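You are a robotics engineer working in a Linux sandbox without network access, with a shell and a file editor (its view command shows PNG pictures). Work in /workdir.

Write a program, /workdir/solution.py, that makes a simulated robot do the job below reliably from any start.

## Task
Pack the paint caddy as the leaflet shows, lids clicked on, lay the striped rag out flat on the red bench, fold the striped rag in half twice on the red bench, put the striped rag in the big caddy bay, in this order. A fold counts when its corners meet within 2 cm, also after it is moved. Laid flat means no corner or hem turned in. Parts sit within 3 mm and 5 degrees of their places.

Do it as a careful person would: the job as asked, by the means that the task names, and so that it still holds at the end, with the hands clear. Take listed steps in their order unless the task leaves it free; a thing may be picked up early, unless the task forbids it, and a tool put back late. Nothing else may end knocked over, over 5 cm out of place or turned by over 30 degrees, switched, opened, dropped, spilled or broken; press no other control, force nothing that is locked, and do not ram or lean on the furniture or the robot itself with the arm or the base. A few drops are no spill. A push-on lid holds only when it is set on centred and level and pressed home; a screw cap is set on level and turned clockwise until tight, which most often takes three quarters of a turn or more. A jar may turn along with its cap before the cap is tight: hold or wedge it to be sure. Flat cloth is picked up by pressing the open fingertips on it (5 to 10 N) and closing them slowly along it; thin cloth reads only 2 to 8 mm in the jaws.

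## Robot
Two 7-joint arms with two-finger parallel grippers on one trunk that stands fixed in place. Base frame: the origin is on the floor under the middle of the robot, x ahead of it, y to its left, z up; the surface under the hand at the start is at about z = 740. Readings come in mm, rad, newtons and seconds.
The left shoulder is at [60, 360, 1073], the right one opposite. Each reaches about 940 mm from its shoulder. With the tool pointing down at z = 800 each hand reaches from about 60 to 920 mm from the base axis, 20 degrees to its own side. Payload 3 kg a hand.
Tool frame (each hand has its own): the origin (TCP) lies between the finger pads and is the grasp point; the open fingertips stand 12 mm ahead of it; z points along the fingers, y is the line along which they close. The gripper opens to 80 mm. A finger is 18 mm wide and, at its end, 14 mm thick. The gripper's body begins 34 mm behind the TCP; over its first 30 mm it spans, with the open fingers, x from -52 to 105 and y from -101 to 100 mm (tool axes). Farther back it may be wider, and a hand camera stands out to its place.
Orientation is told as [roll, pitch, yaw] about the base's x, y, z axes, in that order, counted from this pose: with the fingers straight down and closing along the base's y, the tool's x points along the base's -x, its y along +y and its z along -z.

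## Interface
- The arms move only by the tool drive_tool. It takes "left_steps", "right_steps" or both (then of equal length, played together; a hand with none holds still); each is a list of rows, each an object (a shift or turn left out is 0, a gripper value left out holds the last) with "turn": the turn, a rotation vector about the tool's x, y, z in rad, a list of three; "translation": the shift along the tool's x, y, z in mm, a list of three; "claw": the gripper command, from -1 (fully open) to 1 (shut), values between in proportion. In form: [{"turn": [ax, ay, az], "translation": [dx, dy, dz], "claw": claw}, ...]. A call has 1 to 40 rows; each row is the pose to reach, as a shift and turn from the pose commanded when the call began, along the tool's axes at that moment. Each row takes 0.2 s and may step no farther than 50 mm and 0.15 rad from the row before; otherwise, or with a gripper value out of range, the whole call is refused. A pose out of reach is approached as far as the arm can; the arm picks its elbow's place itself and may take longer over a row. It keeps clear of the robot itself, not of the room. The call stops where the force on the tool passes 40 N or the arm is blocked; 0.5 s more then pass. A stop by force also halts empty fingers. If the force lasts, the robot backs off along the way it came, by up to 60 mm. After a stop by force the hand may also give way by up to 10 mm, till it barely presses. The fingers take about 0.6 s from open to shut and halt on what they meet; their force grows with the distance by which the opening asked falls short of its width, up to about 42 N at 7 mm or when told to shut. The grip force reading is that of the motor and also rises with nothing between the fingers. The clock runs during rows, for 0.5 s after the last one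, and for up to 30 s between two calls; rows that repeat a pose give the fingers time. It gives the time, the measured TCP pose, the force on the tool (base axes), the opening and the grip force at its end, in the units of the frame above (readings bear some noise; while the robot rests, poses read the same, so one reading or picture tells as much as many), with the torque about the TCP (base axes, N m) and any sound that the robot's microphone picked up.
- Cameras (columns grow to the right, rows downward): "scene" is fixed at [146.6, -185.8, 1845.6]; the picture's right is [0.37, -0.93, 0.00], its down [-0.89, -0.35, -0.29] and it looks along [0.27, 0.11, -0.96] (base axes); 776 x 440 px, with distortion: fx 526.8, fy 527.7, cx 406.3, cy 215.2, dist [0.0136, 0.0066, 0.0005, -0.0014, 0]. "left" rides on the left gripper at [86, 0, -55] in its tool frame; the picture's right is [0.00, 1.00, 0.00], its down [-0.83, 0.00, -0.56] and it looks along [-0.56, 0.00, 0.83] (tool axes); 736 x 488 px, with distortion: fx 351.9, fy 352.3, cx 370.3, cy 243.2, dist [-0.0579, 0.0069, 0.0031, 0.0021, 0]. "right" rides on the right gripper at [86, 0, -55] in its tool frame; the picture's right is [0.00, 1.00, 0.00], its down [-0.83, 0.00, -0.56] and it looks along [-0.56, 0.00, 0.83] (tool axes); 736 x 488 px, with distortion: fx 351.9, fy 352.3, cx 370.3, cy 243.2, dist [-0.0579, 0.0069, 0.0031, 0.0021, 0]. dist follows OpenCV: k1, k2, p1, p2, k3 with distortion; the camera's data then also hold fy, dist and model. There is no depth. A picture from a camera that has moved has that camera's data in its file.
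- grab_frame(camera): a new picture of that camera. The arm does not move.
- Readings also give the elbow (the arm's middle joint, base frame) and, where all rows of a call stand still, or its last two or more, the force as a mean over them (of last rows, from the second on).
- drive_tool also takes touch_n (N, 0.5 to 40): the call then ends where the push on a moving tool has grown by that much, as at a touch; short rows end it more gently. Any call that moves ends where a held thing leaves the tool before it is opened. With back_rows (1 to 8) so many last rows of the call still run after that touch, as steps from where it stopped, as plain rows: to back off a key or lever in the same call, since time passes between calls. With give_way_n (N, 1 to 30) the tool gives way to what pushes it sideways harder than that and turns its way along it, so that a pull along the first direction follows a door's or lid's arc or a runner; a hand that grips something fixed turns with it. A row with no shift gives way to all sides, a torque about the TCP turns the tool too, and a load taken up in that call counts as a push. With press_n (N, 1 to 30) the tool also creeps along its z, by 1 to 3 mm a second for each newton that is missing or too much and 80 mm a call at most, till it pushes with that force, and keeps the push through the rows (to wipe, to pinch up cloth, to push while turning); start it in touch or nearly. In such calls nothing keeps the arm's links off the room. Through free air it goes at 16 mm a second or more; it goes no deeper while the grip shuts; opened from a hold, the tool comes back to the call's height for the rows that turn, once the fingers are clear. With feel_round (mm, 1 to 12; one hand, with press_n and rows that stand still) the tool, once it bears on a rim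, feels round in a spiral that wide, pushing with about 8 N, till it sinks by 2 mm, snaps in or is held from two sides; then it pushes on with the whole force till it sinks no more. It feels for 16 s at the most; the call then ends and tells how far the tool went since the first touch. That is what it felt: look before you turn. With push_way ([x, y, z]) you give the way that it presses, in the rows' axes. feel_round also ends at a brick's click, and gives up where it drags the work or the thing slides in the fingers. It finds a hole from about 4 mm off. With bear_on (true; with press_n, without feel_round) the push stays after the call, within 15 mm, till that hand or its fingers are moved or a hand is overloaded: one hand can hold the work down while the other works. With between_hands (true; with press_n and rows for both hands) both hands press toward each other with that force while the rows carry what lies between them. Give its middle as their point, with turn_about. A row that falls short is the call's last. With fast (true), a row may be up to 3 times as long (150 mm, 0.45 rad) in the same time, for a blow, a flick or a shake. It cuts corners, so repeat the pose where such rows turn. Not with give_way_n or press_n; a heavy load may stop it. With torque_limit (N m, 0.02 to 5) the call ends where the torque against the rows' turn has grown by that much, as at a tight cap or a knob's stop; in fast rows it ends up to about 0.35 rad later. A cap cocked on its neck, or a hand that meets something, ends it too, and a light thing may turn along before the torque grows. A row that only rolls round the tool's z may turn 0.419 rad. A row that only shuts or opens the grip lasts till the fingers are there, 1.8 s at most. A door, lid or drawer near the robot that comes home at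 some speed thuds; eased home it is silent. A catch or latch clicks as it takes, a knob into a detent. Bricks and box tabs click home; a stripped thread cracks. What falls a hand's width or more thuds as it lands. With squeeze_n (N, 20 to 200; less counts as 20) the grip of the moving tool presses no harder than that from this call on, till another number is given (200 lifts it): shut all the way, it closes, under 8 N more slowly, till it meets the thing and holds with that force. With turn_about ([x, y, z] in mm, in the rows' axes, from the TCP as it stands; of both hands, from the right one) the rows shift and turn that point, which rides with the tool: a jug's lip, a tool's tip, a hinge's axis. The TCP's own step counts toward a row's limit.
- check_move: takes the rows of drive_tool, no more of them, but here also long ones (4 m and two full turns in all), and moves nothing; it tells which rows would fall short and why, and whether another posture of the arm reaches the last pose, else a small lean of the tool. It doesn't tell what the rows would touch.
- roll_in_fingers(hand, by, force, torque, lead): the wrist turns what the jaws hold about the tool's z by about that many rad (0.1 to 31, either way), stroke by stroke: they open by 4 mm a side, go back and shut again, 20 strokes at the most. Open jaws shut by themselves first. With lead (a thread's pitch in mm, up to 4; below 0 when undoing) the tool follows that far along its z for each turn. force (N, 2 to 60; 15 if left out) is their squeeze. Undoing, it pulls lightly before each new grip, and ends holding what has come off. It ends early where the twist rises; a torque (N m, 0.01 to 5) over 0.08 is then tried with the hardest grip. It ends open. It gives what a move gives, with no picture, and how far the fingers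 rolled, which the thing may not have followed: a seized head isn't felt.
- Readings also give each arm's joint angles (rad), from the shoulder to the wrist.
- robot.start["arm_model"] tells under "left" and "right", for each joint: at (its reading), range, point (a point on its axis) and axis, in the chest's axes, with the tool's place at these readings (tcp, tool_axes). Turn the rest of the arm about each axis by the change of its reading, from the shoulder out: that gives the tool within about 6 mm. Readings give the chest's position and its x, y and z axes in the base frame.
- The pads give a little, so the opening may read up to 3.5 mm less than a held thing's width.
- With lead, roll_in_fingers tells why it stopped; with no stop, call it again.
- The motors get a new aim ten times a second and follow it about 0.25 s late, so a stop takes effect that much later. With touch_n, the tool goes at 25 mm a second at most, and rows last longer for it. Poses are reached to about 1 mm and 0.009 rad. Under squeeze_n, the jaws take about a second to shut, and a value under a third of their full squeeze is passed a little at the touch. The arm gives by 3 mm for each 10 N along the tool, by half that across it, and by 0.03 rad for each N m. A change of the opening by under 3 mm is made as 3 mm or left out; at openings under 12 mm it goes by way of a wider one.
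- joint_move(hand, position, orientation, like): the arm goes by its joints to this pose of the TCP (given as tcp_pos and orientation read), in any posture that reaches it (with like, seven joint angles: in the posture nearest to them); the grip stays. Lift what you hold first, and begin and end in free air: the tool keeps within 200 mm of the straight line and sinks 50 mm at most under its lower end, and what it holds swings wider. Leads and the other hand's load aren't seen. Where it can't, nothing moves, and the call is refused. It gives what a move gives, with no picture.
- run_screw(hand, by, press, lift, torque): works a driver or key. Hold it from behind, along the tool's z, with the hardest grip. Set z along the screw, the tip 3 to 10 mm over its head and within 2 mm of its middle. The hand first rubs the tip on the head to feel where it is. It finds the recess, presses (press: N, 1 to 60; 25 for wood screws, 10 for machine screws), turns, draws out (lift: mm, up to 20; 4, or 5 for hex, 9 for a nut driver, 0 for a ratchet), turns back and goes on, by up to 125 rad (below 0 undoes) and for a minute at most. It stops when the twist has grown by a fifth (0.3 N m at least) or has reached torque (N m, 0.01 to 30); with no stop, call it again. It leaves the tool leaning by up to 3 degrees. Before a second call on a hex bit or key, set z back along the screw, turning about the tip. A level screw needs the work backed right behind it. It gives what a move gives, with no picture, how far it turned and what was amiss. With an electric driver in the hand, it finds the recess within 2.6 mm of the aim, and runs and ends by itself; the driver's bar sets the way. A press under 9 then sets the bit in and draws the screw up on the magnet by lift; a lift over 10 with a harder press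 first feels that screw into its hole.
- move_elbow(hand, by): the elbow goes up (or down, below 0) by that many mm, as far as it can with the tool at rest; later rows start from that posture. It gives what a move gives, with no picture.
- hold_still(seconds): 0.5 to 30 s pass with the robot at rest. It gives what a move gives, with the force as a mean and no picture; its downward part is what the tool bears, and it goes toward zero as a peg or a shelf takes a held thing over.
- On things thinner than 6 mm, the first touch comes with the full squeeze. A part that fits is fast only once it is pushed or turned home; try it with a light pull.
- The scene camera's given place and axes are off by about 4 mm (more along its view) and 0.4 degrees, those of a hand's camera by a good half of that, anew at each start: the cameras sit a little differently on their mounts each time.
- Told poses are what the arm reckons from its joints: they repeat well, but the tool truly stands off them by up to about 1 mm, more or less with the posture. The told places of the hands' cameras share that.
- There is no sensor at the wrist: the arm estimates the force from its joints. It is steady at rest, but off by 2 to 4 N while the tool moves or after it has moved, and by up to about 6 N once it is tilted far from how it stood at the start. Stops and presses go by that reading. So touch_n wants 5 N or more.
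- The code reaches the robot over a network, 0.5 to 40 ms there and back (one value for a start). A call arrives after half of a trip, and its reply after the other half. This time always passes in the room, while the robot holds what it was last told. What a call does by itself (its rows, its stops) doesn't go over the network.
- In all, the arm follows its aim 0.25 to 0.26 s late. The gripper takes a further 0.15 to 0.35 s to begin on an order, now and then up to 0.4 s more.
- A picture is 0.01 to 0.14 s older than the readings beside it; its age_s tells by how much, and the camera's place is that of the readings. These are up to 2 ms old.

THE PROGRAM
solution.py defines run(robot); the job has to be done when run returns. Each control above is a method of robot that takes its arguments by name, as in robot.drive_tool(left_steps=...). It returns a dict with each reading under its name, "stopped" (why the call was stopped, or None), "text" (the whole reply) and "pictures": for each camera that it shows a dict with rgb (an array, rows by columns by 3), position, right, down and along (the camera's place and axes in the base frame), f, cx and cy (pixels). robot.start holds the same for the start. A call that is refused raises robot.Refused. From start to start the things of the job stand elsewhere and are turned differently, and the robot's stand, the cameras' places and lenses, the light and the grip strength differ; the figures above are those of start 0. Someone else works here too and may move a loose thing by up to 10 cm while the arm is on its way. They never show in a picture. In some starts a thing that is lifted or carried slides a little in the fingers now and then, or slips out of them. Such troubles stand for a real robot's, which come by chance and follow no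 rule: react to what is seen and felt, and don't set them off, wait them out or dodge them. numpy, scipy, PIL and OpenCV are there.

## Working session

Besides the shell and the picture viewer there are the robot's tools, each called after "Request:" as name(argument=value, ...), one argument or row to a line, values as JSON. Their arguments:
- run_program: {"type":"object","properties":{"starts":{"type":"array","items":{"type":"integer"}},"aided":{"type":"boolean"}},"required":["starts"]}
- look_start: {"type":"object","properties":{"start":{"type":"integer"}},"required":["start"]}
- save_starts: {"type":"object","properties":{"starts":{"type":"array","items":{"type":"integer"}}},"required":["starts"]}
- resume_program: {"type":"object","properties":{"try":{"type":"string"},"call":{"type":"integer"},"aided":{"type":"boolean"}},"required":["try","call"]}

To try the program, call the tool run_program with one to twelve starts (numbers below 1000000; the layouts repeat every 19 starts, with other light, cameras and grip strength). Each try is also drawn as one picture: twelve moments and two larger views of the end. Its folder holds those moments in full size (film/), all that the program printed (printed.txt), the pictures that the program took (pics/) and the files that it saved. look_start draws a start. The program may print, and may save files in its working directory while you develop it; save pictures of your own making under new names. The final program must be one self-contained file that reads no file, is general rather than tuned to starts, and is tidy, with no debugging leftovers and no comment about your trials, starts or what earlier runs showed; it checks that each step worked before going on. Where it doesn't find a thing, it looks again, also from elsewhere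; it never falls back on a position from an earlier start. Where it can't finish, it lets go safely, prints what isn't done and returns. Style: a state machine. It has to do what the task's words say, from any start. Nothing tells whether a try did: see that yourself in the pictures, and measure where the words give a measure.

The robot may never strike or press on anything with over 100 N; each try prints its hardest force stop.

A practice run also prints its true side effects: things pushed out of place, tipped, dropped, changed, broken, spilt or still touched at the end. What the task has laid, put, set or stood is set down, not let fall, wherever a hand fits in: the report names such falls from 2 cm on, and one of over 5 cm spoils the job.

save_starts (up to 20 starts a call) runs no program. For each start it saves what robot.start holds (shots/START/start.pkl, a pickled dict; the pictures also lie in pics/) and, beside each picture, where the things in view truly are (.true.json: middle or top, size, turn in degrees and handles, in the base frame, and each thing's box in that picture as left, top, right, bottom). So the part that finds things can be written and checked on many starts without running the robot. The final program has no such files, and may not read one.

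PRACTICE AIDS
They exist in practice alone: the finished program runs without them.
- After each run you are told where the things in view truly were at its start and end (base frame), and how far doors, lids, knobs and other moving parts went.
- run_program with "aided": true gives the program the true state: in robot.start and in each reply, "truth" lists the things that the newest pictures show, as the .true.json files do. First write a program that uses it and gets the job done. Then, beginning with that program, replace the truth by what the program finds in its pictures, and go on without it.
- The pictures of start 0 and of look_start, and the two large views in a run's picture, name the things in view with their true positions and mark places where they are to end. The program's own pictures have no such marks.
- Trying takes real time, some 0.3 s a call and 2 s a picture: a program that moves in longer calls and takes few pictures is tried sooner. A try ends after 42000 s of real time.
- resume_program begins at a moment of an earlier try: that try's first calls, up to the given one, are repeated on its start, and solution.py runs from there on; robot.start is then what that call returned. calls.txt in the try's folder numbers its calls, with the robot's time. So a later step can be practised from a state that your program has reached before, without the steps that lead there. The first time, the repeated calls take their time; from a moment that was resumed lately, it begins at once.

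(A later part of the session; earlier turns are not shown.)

Request:
run_program(
  starts=[96,104,78,91,114,117,119,120,122,125,127,130],
  aided=true,
)

```text
start 96: the program ran to its end; ended at 2196 s after 1414 calls; force stops 0; side effects: none; picture: runs/034_start96/film.png
truly, at the start (base frame, mm): green sample pot middle [631.0, 400.0, 771.0], turned -92.0 degrees; blue sample pot middle [524.0, 255.0, 771.0], turned -157.0 degrees; yellow sample pot middle [427.0, 444.0, 771.0], turned 98.0 degrees; orange sample pot middle [537.0, 433.0, 771.0], turned 160.0 degrees; sash brush middle [528.0, -28.0, 748.0], turned -82.0 degrees; green pot lid middle [311.0, 297.0, 747.0], turned -93.0 degrees; blue pot lid middle [353.0, 16.0, 747.0], turned 166.0 degrees; yellow pot lid middle [422.0, 313.0, 747.0], turned 36.0 degrees; orange pot lid middle [395.0, 158.0, 747.0], turned 141.0 degrees; striped rag middle [640.0, 79.0, 759.0], its own corners [[523.0, 75.0, 741.0], [598.0, 146.0, 741.0], [760.0, 135.0, 741.0], [674.0, -33.0, 741.0]], 25% lying open; red bench top [620.0, -25.0, 740.0], turned -90.0 degrees; big caddy bay top [465.0, -231.0, 746.0], turned -90.0 degrees; leaflet middle [794.0, -333.0, 873.0], turned -100.0 degrees; paint caddy middle [465.0, -300.0, 758.0], turned -90.0 degrees
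truly, at the end (base frame, mm): green sample pot middle [363.0, -376.0, 777.0], turned -93.0 degrees; blue sample pot middle [432.0, -375.0, 777.0], turned -157.0 degrees; yellow sample pot middle [500.0, -377.0, 777.0], turned 99.0 degrees; orange sample pot middle [568.0, -377.0, 777.0], turned 160.0 degrees; sash brush middle [465.0, -440.0, 768.0], turned 90.0 degrees; green pot lid middle [363.0, -376.0, 806.0], turned -79.0 degrees; blue pot lid middle [432.0, -375.0, 806.0], turned 166.0 degrees; yellow pot lid middle [500.0, -377.0, 806.0], turned 41.0 degrees; orange pot lid middle [568.0, -377.0, 806.0], turned 141.0 degrees; striped rag middle [467.0, -234.0, 751.0], its own corners [[568.0, -167.0, 760.0], [560.0, -173.0, 759.0], [570.0, -167.0, 753.0], [560.0, -187.0, 784.0]], 26% lying open; red bench top [620.0, -25.0, 740.0], turned -90.0 degrees; big caddy bay top [465.0, -232.0, 746.0], turned -90.0 degrees; paint caddy middle [465.0, -301.0, 758.0], turned -90.0 degrees; leaflet middle [794.0, -333.0, 873.0], turned -100.0 degrees

start 104: the program ran to its end; ended at 2076 s after 1260 calls; force stops 1, the hardest at 40 N; side effects: none; picture: runs/034_start104/film.png
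truly, at the start (base frame, mm): green sample pot middle [479.0, 191.0, 771.0], turned -9.0 degrees; blue sample pot middle [604.0, 316.0, 771.0], turned -62.0 degrees; yellow sample pot middle [380.0, 408.0, 771.0], turned -61.0 degrees; orange sample pot middle [456.0, 80.0, 771.0], turned 76.0 degrees; sash brush middle [486.0, -114.0, 748.0], turned -90.0 degrees; green pot lid middle [582.0, 219.0, 747.0], turned -164.0 degrees; blue pot lid middle [461.0, -21.0, 747.0], turned -41.0 degrees; yellow pot lid middle [524.0, 444.0, 747.0], turned -158.0 degrees; orange pot lid middle [459.0, 313.0, 747.0], turned 36.0 degrees; striped rag middle [631.0, 46.0, 756.0], its own corners [[511.0, 56.0, 741.0], [592.0, 109.0, 742.0], [786.0, 87.0, 741.0], [678.0, -31.0, 777.0]], 23% lying open; red bench top [670.0, -75.0, 740.0], turned -90.0 degrees; big caddy bay top [515.0, -281.0, 746.0], turned -90.0 degrees; paint caddy middle [515.0, -350.0, 758.0], turned -90.0 degrees; leaflet middle [778.0, -428.0, 873.0], turned -90.0 degrees
truly, at the end (base frame, mm): green sample pot middle [413.0, -424.0, 777.0], turned -9.0 degrees; blue sample pot middle [481.0, -423.0, 777.0], turned -62.0 degrees; yellow sample pot middle [549.0, -424.0, 777.0], turned -60.0 degrees; orange sample pot middle [617.0, -425.0, 777.0], turned 81.0 degrees; sash brush middle [514.0, -487.0, 768.0], turned -90.0 degrees; green pot lid middle [413.0, -424.0, 806.0], turned -175.0 degrees; blue pot lid middle [481.0, -423.0, 806.0], turned -52.0 degrees; yellow pot lid middle [549.0, -424.0, 806.0], turned -170.0 degrees; orange pot lid middle [617.0, -425.0, 806.0], turned 32.0 degrees; striped rag middle [517.0, -278.0, 753.0], its own corners [[633.0, -252.0, 747.0], [603.0, -222.0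, 749.0], [617.0, -208.0, 762.0], [612.0, -217.0, 774.0]], 24% lying open; red bench top [670.0, -75.0, 740.0], turned -90.0 degrees; big caddy bay top [515.0, -280.0, 746.0], turned -90.0 degrees; paint caddy middle [515.0, -349.0, 758.0], turned -90.0 degrees; leaflet middle [778.0, -428.0, 873.0], turned -90.0 degrees

start 78: the program ran to its end; ended at 1791 s after 1220 calls; force stops 1, the hardest at 43 N; side effects: none; picture: runs/034_start78/film.png
truly, at the start (base frame, mm): green sample pot middle [553.0, 485.0, 771.0], turned -116.0 degrees; blue sample pot middle [442.0, 314.0, 771.0], turned 169.0 degrees; yellow sample pot middle [570.0, 288.0, 771.0], turned -168.0 degrees; orange sample pot middle [464.0, 459.0, 771.0], turned -19.0 degrees; sash brush middle [495.0, 10.0, 748.0], turned -112.0 degrees; green pot lid middle [351.0, 315.0, 747.0], turned 71.0 degrees; blue pot lid middle [330.0, 97.0, 747.0], turned 6.0 degrees; yellow pot lid middle [344.0, 529.0, 747.0], turned 48.0 degrees; orange pot lid middle [370.0, 209.0, 747.0], turned -10.0 degrees; striped rag middle [627.0, 158.0, 759.0], its own corners [[521.0, 162.0, 741.0], [625.0, 207.0, 741.0], [793.0, 192.0, 741.0], [614.0, 206.0, 794.0]], 23% lying open; red bench top [620.0, 25.0, 740.0], turned -90.0 degrees; big caddy bay top [465.0, -181.0, 746.0], turned -90.0 degrees; paint caddy middle [465.0, -250.0, 758.0], turned -90.0 degrees; leaflet middle [796.0, -240.0, 873.0], turned -98.0 degrees
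truly, at the end (base frame, mm): green sample pot middle [362.0, -324.0, 777.0], turned -125.0 degrees; blue sample pot middle [430.0, -322.0, 777.0], turned 169.0 degrees; yellow sample pot middle [500.0, -322.0, 777.0], turned -168.0 degrees; orange sample pot middle [568.0, -323.0, 777.0], turned -16.0 degrees; sash brush middle [466.0, -386.0, 768.0], turned -90.0 degrees; green pot lid middle [362.0, -324.0, 806.0], turned 77.0 degrees; blue pot lid middle [430.0, -322.0, 806.0], turned 6.0 degrees; yellow pot lid middle [500.0, -322.0, 806.0], turned 48.0 degrees; orange pot lid middle [568.0, -323.0, 806.0], turned -11.0 degrees; striped rag middle [468.0, 146.0, 745.0], its own corners [[574.0, 211.0, 748.0], [563.0, 208.0, 743.0], [577.0, 209.0, 741.0], [568.0, 206.0, 756.0]], 26% lying open; red bench top [620.0, 25.0, 740.0], turned -90.0 degrees; big caddy bay top [465.0, -179.0, 746.0], turned -90.0 degrees; paint caddy middle [465.0, -248.0, 758.0], turned -90.0 degrees

start 91: the program ran to its end; ended at 1457 s after 970 calls; force stops 0; side effects: none; picture: runs/034_start91/film.png
truly, at the start (base frame, mm): green sample pot middle [600.0, 513.0, 771.0], turned 169.0 degrees; blue sample pot middle [857.0, 444.0, 771.0], turned 175.0 degrees; yellow sample pot middle [487.0, 220.0, 771.0], turned 29.0 degrees; orange sample pot middle [804.0, 340.0, 771.0], turned -88.0 degrees; sash brush middle [544.0, 30.0, 748.0], turned -99.0 degrees; green pot lid middle [640.0, 424.0, 747.0], turned 7.0 degrees; blue pot lid middle [528.0, 128.0, 747.0], turned -65.0 degrees; yellow pot lid middle [469.0, 567.0, 747.0], turned 144.0 degrees; orange pot lid middle [542.0, 321.0, 747.0], turned -140.0 degrees; striped rag middle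 [731.0, 196.0, 756.0], its own corners [[611.0, 206.0, 741.0], [693.0, 259.0, 742.0], [886.0, 237.0, 741.0], [778.0, 119.0, 777.0]], 23% lying open; red bench top [770.0, 75.0, 740.0], turned -90.0 degrees; big caddy bay top [615.0, -131.0, 746.0], turned -90.0 degrees; paint caddy middle [615.0, -200.0, 758.0], turned -90.0 degrees; leaflet middle [935.0, -250.0, 873.0], turned -86.0 degrees
truly, at the end (base frame, mm): green sample pot middle [514.0, -274.0, 777.0], turned 150.0 degrees; yellow sample pot middle [650.0, -274.0, 777.0], turned 29.0 degrees; orange sample pot middle [717.0, -274.0, 777.0], turned -95.0 degrees; sash brush middle [615.0, -337.0, 768.0], turned -91.0 degrees; green pot lid middle [514.0, -274.0, 806.0], turned 6.0 degrees; blue pot lid middle [580.0, -273.0, 806.0], turned -69.0 degrees; yellow pot lid middle [650.0, -274.0, 806.0], turned 144.0 degrees; orange pot lid middle [717.0, -274.0, 806.0], turned -137.0 degrees; striped rag middle [623.0, 200.0, 745.0], its own corners [[733.0, 262.0, 747.0], [725.0, 277.0, 742.0], [730.0, 266.0, 741.0], [727.0, 256.0, 761.0]], 26% lying open; red bench top [770.0, 75.0, 740.0], turned -90.0 degrees; big caddy bay top [615.0, -130.0, 746.0], turned -90.0 degrees; paint caddy middle [615.0, -199.0, 758.0], turned -90.0 degrees

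start 114: the program ran to its end; ended at 1945 s after 1143 calls; force stops 0; side effects: none; picture: runs/034_start114/film.png
truly, at the start (base frame, mm): green sample pot middle [530.0, 365.0, 771.0], turned 177.0 degrees; blue sample pot middle [410.0, 213.0, 771.0], turned 136.0 degrees; yellow sample pot middle [537.0, 228.0, 771.0], turned -88.0 degrees; orange sample pot middle [442.0, 364.0, 771.0], turned -26.0 degrees; sash brush middle [500.0, -127.0, 748.0], turned 77.0 degrees; green pot lid middle [286.0, 138.0, 747.0], turned -69.0 degrees; blue pot lid middle [383.0, -31.0, 747.0], turned -178.0 degrees; yellow pot lid middle [326.0, 266.0, 747.0], turned -95.0 degrees; orange pot lid middle [244.0, -14.0, 747.0], turned 51.0 degrees; striped rag middle [531.0, 46.0, 756.0], its own corners [[411.0, 56.0, 741.0], [492.0, 109.0, 742.0], [686.0, 87.0, 741.0], [578.0, -31.0, 777.0]], 23% lying open; red bench top [570.0, -75.0, 740.0], turned -90.0 degrees; big caddy bay top [415.0, -281.0, 746.0], turned -90.0 degrees; paint caddy middle [415.0, -350.0, 758.0], turned -90.0 degrees; leaflet middle [774.0, -325.0, 873.0], turned -88.0 degrees
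truly, at the end (base frame, mm): green sample pot middle [314.0, -424.0, 777.0], turned 41.0 degrees; blue sample pot middle [382.0, -424.0, 777.0], turned 136.0 degrees; yellow sample pot middle [450.0, -425.0, 777.0], turned -91.0 degrees; orange sample pot middle [518.0, -425.0, 777.0], turned -26.0 degrees; sash brush middle [415.0, -488.0, 768.0], turned -89.0 degrees; green pot lid middle [314.0, -424.0, 806.0], turned -69.0 degrees; blue pot lid middle [382.0, -424.0, 806.0], turned 125.0 degrees; yellow pot lid middle [450.0, -425.0, 806.0], turned -94.0 degrees; orange pot lid middle [518.0, -425.0, 806.0], turned 51.0 degrees; striped rag middle [417.0, -281.0, 751.0], its own corners [[519.0, -215.0, 757.0], [521.0, -211.0, 769.0], [525.0, -225.0, 755.0], [512.0, -209.0, 758.0]], 25% lying open; red bench top [570.0, -75.0, 740.0], turned -90.0 degrees; big caddy bay top [415.0, -280.0, 746.0], turned -90.0 degrees; paint caddy middle [415.0, -349.0, 758.0], turned -90.0 degrees; leaflet middle [774.0, -325.0, 873.0], turned -88.0 degrees

start 117: the program ran to its end; ended at 1823 s after 1201 calls; force stops 0; side effects: none; picture: runs/034_start117/film.png
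truly, at the start (base frame, mm): green sample pot middle [781.0, 149.0, 771.0], turned 31.0 degrees; blue sample pot middle [662.0, 273.0, 771.0], turned 81.0 degrees; yellow sample pot middle [461.0, 351.0, 771.0], turned 9.0 degrees; orange sample pot middle [683.0, 396.0, 771.0], turned 23.0 degrees; sash brush middle [480.0, -120.0, 748.0], turned -95.0 degrees; green pot lid middle [471.0, 227.0, 747.0], turned -72.0 degrees; blue pot lid middle [413.0, 7.0, 747.0], turned 142.0 degrees; yellow pot lid middle [370.0, 367.0, 747.0], turned -109.0 degrees; orange pot lid middle [376.0, 132.0, 747.0], turned -89.0 degrees; striped rag middle [654.0, 35.0, 754.0], its own corners [[534.0, 38.0, 741.0], [630.0, 97.0, 741.0], [784.0, 93.0, 741.0], [808.0, -45.0, 745.0]], 28% lying open; red bench top [670.0, -75.0, 740.0], turned -90.0 degrees; big caddy bay top [515.0, -281.0, 746.0], turned -90.0 degrees; paint caddy middle [515.0, -350.0, 758.0], turned -90.0 degrees; leaflet middle [845.0, -354.0, 873.0], turned -98.0 degrees
truly, at the end (base frame, mm): green sample pot middle [414.0, -424.0, 777.0], turned 32.0 degrees; blue sample pot middle [482.0, -423.0, 777.0], turned 80.0 degrees; yellow sample pot middle [550.0, -423.0, 777.0], turned 10.0 degrees; orange sample pot middle [618.0, -424.0, 777.0], turned 23.0 degrees; sash brush middle [515.0, -488.0, 768.0], turned -90.0 degrees; green pot lid middle [414.0, -424.0, 806.0], turned -73.0 degrees; blue pot lid middle [482.0, -423.0, 806.0], turned 144.0 degrees; yellow pot lid middle [550.0, -423.0, 806.0], turned -109.0 degrees; orange pot lid middle [618.0, -424.0, 806.0], turned -88.0 degrees; striped rag middle [515.0, 61.0, 745.0], its own corners [[613.0, 144.0, 750.0], [600.0, 150.0, 746.0],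 [612.0, 139.0, 741.0], [615.0, 131.0, 752.0]], 27% lying open; red bench top [670.0, -75.0, 740.0], turned -90.0 degrees; big caddy bay top [515.0, -280.0, 746.0], turned -90.0 degrees; paint caddy middle [515.0, -349.0, 758.0], turned -90.0 degrees

start 119: the program ran to its end; ended at 2401 s after 1407 calls; force stops 1, the hardest at 40 N; side effects: none; picture: runs/034_start119/film.png
truly, at the start (base frame, mm): green sample pot middle [407.0, 326.0, 771.0], turned -139.0 degrees; blue sample pot middle [515.0, 496.0, 771.0], turned -39.0 degrees; yellow sample pot middle [701.0, 390.0, 771.0], turned -10.0 degrees; orange sample pot middle [664.0, 276.0, 771.0], turned -111.0 degrees; sash brush middle [525.0, -55.0, 748.0], turned 75.0 degrees; green pot lid middle [538.0, 240.0, 747.0], turned -62.0 degrees; blue pot lid middle [489.0, 83.0, 747.0], turned 46.0 degrees; yellow pot lid middle [530.0, 371.0, 747.0], turned -18.0 degrees; orange pot lid middle [428.0, 214.0, 747.0], turned -62.0 degrees; striped rag middle [681.0, 96.0, 756.0], its own corners [[561.0, 106.0, 741.0], [642.0, 159.0, 742.0], [836.0, 137.0, 741.0], [728.0, 19.0, 777.0]], 23% lying open; red bench top [720.0, -25.0, 740.0], turned -90.0 degrees; big caddy bay top [565.0, -231.0, 746.0], turned -90.0 degrees; leaflet middle [921.0, -228.0, 873.0], turned -97.0 degrees; paint caddy middle [565.0, -300.0, 758.0], turned -90.0 degrees
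truly, at the end (base frame, mm): yellow sample pot middle [600.0, -377.0, 777.0], turned -11.0 degrees; orange sample pot middle [667.0, -377.0, 777.0], turned -109.0 degrees; sash brush middle [568.0, -440.0, 768.0], turned -90.0 degrees; green pot lid middle [463.0, -377.0, 806.0], turned -50.0 degrees; blue pot lid middle [531.0, -376.0, 806.0], turned 47.0 degrees; yellow pot lid middle [601.0, -377.0, 806.0], turned -18.0 degrees; orange pot lid middle [667.0, -377.0, 806.0], turned -62.0 degrees; striped rag middle [578.0, 148.0, 743.0], its own corners [[747.0, 342.0, 747.0], [465.0, 362.0, 741.0], [416.0, -51.0, 741.0], [683.0, -50.0, 754.0]], 94% lying open; red bench top [720.0, -25.0, 740.0], turned -90.0 degrees; big caddy bay top [565.0, -233.0, 746.0], turned -90.0 degrees; paint caddy middle [565.0, -302.0, 758.0], turned -90.0 degrees

start 120: the program ran to its end; ended at 2540 s after 1528 calls; force stops 1, the hardest at 40 N; side effects: none; picture: runs/034_start120/film.png
truly, at the start (base frame, mm): green sample pot middle [560.0, 497.0, 771.0], turned -17.0 degrees; blue sample pot middle [488.0, 310.0, 771.0], turned 176.0 degrees; yellow sample pot middle [393.0, 546.0, 771.0], turned 97.0 degrees; orange sample pot middle [431.0, 393.0, 771.0], turned 54.0 degrees; sash brush middle [586.0, 66.0, 748.0], turned 97.0 degrees; green pot lid middle [649.0, 396.0, 747.0], turned 71.0 degrees; blue pot lid middle [378.0, 99.0, 747.0], turned -68.0 degrees; yellow pot lid middle [523.0, 396.0, 747.0], turned -10.0 degrees; orange pot lid middle [427.0, 216.0, 747.0], turned -110.0 degrees; striped rag middle [631.0, 196.0, 756.0], its own corners [[511.0, 206.0, 741.0], [593.0, 259.0, 742.0], [786.0, 237.0, 741.0], [678.0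, 119.0, 777.0]], 23% lying open; red bench top [670.0, 75.0, 740.0], turned -90.0 degrees; big caddy bay top [515.0, -131.0, 746.0], turned -90.0 degrees; paint caddy middle [515.0, -200.0, 758.0], turned -90.0 degrees
truly, at the end (base frame, mm): green sample pot middle [414.0, -278.0, 777.0], turned -14.0 degrees; blue sample pot middle [480.0, -277.0, 777.0], turned 176.0 degrees; yellow sample pot middle [550.0, -277.0, 777.0], turned 101.0 degrees; orange sample pot middle [618.0, -278.0, 777.0], turned 55.0 degrees; sash brush middle [517.0, -341.0, 768.0], turned -89.0 degrees; green pot lid middle [414.0, -278.0, 806.0], turned 75.0 degrees; blue pot lid middle [480.0, -277.0, 806.0], turned -69.0 degrees; yellow pot lid middle [550.0, -277.0, 806.0], turned -9.0 degrees; orange pot lid middle [618.0, -278.0, 806.0], turned -109.0 degrees; striped rag middle [525.0, 297.0, 742.0], its own corners [[688.0, 499.0, 747.0], [409.0, 517.0, 748.0], [367.0, 89.0, 742.0], [646.0, 85.0, 750.0]], 96% lying open; red bench top [670.0, 75.0, 740.0], turned -90.0 degrees; big caddy bay top [515.0, -134.0, 746.0], turned -90.0 degrees; paint caddy middle [515.0, -203.0, 758.0], turned -90.0 degrees; leaflet middle [803.0, -259.0, 873.0], turned -82.0 degrees

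start 122: the program ran to its end; ended at 2501 s after 1356 calls; force stops 0; side effects: pc rag is still touched; picture: runs/034_start122/film.png
truly, at the start (base frame, mm): green sample pot middle [544.0, 562.0, 771.0], turned 48.0 degrees; blue sample pot middle [455.0, 542.0, 771.0], turned -68.0 degrees; yellow sample pot middle [770.0, 431.0, 771.0], turned -11.0 degrees; orange sample pot middle [783.0, 341.0, 771.0], turned 138.0 degrees; sash brush middle [666.0, 72.0, 748.0], turned 72.0 degrees; green pot lid middle [476.0, 427.0, 747.0], turned -121.0 degrees; blue pot lid middle [467.0, 184.0, 747.0], turned -8.0 degrees; yellow pot lid middle [575.0, 430.0, 747.0], turned -164.0 degrees; orange pot lid middle [565.0, 198.0, 747.0], turned -96.0 degrees; striped rag middle [731.0, 196.0, 756.0], its own corners [[611.0, 206.0, 741.0], [693.0, 259.0, 742.0], [886.0, 237.0, 741.0], [778.0, 119.0, 777.0]], 23% lying open; red bench top [770.0, 75.0, 740.0], turned -90.0 degrees; big caddy bay top [615.0, -131.0, 746.0], turned -90.0 degrees; paint caddy middle [615.0, -200.0, 758.0], turned -90.0 degrees
truly, at the end (base frame, mm): green sample pot middle [513.0, -274.0, 777.0], turned 49.0 degrees; blue sample pot middle [581.0, -273.0, 777.0], turned -68.0 degrees; yellow sample pot middle [650.0, -274.0, 777.0], turned -12.0 degrees; orange sample pot middle [717.0, -274.0, 777.0], turned 170.0 degrees; sash brush middle [612.0, -338.0, 768.0], turned -90.0 degrees; green pot lid middle [513.0, -274.0, 806.0], turned -121.0 degrees; blue pot lid middle [581.0, -273.0, 806.0], turned -8.0 degrees; yellow pot lid middle [650.0, -274.0, 806.0], turned -165.0 degrees; orange pot lid middle [717.0, -274.0, 806.0], turned -95.0 degrees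; striped rag middle [600.0, 389.0, 757.0], its own corners [[540.0, 387.0, 741.0], [648.0, 213.0, 748.0], [651.0, 510.0, 741.0], [597.0, 593.0, 798.0]], 39% lying open; red bench top [770.0, 75.0, 740.0], turned -90.0 degrees; big caddy bay top [615.0, -130.0, 746.0], turned -90.0 degrees

start 125: the program ran to its end; ended at 2039 s after 1296 calls; force stops 0; side effects: none; picture: runs/034_start125/film.png
truly, at the start (base frame, mm): green sample pot middle [474.0, 282.0, 771.0], turned 70.0 degrees; blue sample pot middle [694.0, 164.0, 771.0], turned 98.0 degrees; yellow sample pot middle [354.0, 274.0, 771.0], turned 61.0 degrees; orange sample pot middle [591.0, 254.0, 771.0], turned -137.0 degrees; sash brush middle [383.0, -32.0, 748.0], turned 179.0 degrees; green pot lid middle [384.0, 176.0, 747.0], turned 130.0 degrees; blue pot lid middle [295.0, 27.0, 747.0], turned 126.0 degrees; yellow pot lid middle [479.0, 426.0, 747.0], turned 64.0 degrees; orange pot lid middle [539.0, -80.0, 747.0], turned -43.0 degrees; striped rag middle [581.0, 46.0, 756.0], its own corners [[461.0, 56.0, 741.0], [542.0, 109.0, 742.0], [736.0, 87.0, 741.0], [628.0, -31.0, 777.0]], 23% lying open; red bench top [620.0, -75.0, 740.0], turned -90.0 degrees; big caddy bay top [465.0, -281.0, 746.0], turned -90.0 degrees; paint caddy middle [465.0, -350.0, 758.0], turned -90.0 degrees; leaflet middle [806.0, -305.0, 873.0], turned -104.0 degrees
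truly, at the end (base frame, mm): green sample pot middle [362.0, -427.0, 777.0], turned 70.0 degrees; blue sample pot middle [432.0, -426.0, 777.0], turned 101.0 degrees; yellow sample pot middle [497.0, -427.0, 777.0], turned 56.0 degrees; orange sample pot middle [568.0, -426.0, 777.0], turned -137.0 degrees; sash brush middle [465.0, -490.0, 768.0], turned -89.0 degrees; green pot lid middle [362.0, -427.0, 806.0], turned 96.0 degrees; blue pot lid middle [432.0, -426.0, 806.0], turned 127.0 degrees; yellow pot lid middle [497.0, -427.0, 806.0], turned 63.0 degrees; orange pot lid middle [568.0, -426.0, 806.0], turned -88.0 degrees; striped rag middle [467.0, -281.0, 750.0], its own corners [[568.0, -213.0, 770.0], [570.0, -206.0, 756.0], [569.0, -210.0, 747.0], [567.0, -240.0, 764.0]], 26% lying open; red bench top [620.0, -75.0, 740.0], turned -90.0 degrees; big caddy bay top [464.0, -283.0, 746.0], turned -90.0 degrees; paint caddy middle [465.0, -352.0, 758.0], turned -90.0 degrees; leaflet middle [806.0, -305.0, 873.0], turned -104.0 degrees

start 127: the program ran to its end; ended at 2405 s after 1529 calls; force stops 1, the hardest at 40 N; side effects: none; picture: runs/034_start127/film.png
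truly, at the start (base frame, mm): green sample pot middle [774.0, 391.0, 771.0], turned 17.0 degrees; blue sample pot middle [520.0, 525.0, 771.0], turned 135.0 degrees; yellow sample pot middle [657.0, 419.0, 771.0], turned -12.0 degrees; orange sample pot middle [699.0, 304.0, 771.0], turned 152.0 degrees; sash brush middle [584.0, 47.0, 748.0], turned -76.0 degrees; green pot lid middle [552.0, 334.0, 747.0], turned -31.0 degrees; blue pot lid middle [496.0, 207.0, 747.0], turned 54.0 degrees; yellow pot lid middle [434.0, 363.0, 747.0], turned 84.0 degrees; orange pot lid middle [407.0, 240.0, 747.0], turned -81.0 degrees; striped rag middle [669.0, 177.0, 761.0], its own corners [[555.0, 180.0, 741.0], [632.0, 237.0, 741.0], [817.0, 233.0, 741.0], [674.0, 68.0, 755.0]], 24% lying open; red bench top [720.0, 75.0, 740.0], turned -90.0 degrees; big caddy bay top [565.0, -131.0, 746.0], turned -90.0 degrees; leaflet middle [878.0, -270.0, 873.0], turned -73.0 degrees; paint caddy middle [565.0, -200.0, 758.0], turned -90.0 degrees
truly, at the end (base frame, mm): green sample pot middle [463.0, -287.0, 777.0], turned 17.0 degrees; blue sample pot middle [532.0, -287.0, 777.0], turned 137.0 degrees; yellow sample pot middle [599.0, -286.0, 777.0], turned -10.0 degrees; orange sample pot middle [668.0, -287.0, 777.0], turned 153.0 degrees; sash brush middle [564.0, -352.0, 768.0], turned -90.0 degrees; green pot lid middle [463.0, -287.0, 806.0], turned -31.0 degrees; blue pot lid middle [532.0, -287.0, 806.0], turned 56.0 degrees; yellow pot lid middle [599.0, -286.0, 806.0], turned 83.0 degrees; orange pot lid middle [668.0, -287.0, 806.0], turned -79.0 degrees; striped rag middle [566.0, -147.0, 751.0], its own corners [[665.0, -76.0, 747.0], [660.0, -81.0, 760.0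], [672.0, -74.0, 757.0], [666.0, -74.0, 755.0]], 26% lying open; red bench top [720.0, 75.0, 740.0], turned -90.0 degrees; big caddy bay top [564.0, -143.0, 746.0], turned -90.0 degrees; paint caddy middle [564.0, -212.0, 758.0], turned -90.0 degrees; leaflet middle [878.0, -270.0, 873.0], turned -73.0 degrees

start 130: the program ran to its end; ended at 1960 s after 1236 calls; force stops 1, the hardest at 40 N; side effects: none; picture: runs/034_start130/film.png
truly, at the start (base frame, mm): green sample pot middle [728.0, 128.0, 771.0], turned 36.0 degrees; blue sample pot middle [487.0, 106.0, 771.0], turned -89.0 degrees; yellow sample pot middle [514.0, 263.0, 771.0], turned -94.0 degrees; orange sample pot middle [611.0, 190.0, 771.0], turned 124.0 degrees; sash brush middle [615.0, -186.0, 748.0], turned -84.0 degrees; green pot lid middle [428.0, 211.0, 747.0], turned -63.0 degrees; blue pot lid middle [530.0, -100.0, 747.0], turned 18.0 degrees; yellow pot lid middle [624.0, 292.0, 747.0], turned 100.0 degrees; orange pot lid middle [432.0, -90.0, 747.0], turned 167.0 degrees; striped rag middle [699.0, 21.0, 758.0], its own corners [[577.0, 34.0, 741.0], [664.0, 85.0, 741.0], [828.0, 89.0, 741.0], [697.0, 5.0, 786.0]], 22% lying open; red bench top [720.0, -125.0, 740.0], turned -90.0 degrees; big caddy bay top [565.0, -331.0, 746.0], turned -90.0 degrees; paint caddy middle [565.0, -400.0, 758.0], turned -90.0 degrees; leaflet middle [885.0, -395.0, 873.0], turned -99.0 degrees
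truly, at the end (base frame, mm): green sample pot middle [463.0, -474.0, 777.0], turned 35.0 degrees; blue sample pot middle [532.0, -472.0, 777.0], turned -88.0 degrees; yellow sample pot middle [600.0, -474.0, 777.0], turned -96.0 degrees; orange sample pot middle [667.0, -474.0, 777.0], turned 125.0 degrees; sash brush middle [565.0, -537.0, 768.0], turned -89.0 degrees; green pot lid middle [463.0, -474.0, 806.0], turned -63.0 degrees; blue pot lid middle [532.0, -472.0, 806.0], turned 19.0 degrees; yellow pot lid middle [600.0, -474.0, 806.0], turned 101.0 degrees; orange pot lid middle [667.0, -474.0, 806.0], turned 167.0 degrees; striped rag middle [569.0, 94.0, 744.0], its own corners [[677.0, 162.0, 741.0], [679.0, 157.0, 758.0], [679.0, 142.0, 751.0], [678.0, 147.0, 741.0]], 27% lying open; red bench top [720.0, -125.0, 740.0], turned -90.0 degrees; big caddy bay top [565.0, -329.0, 746.0], turned -90.0 degrees
```

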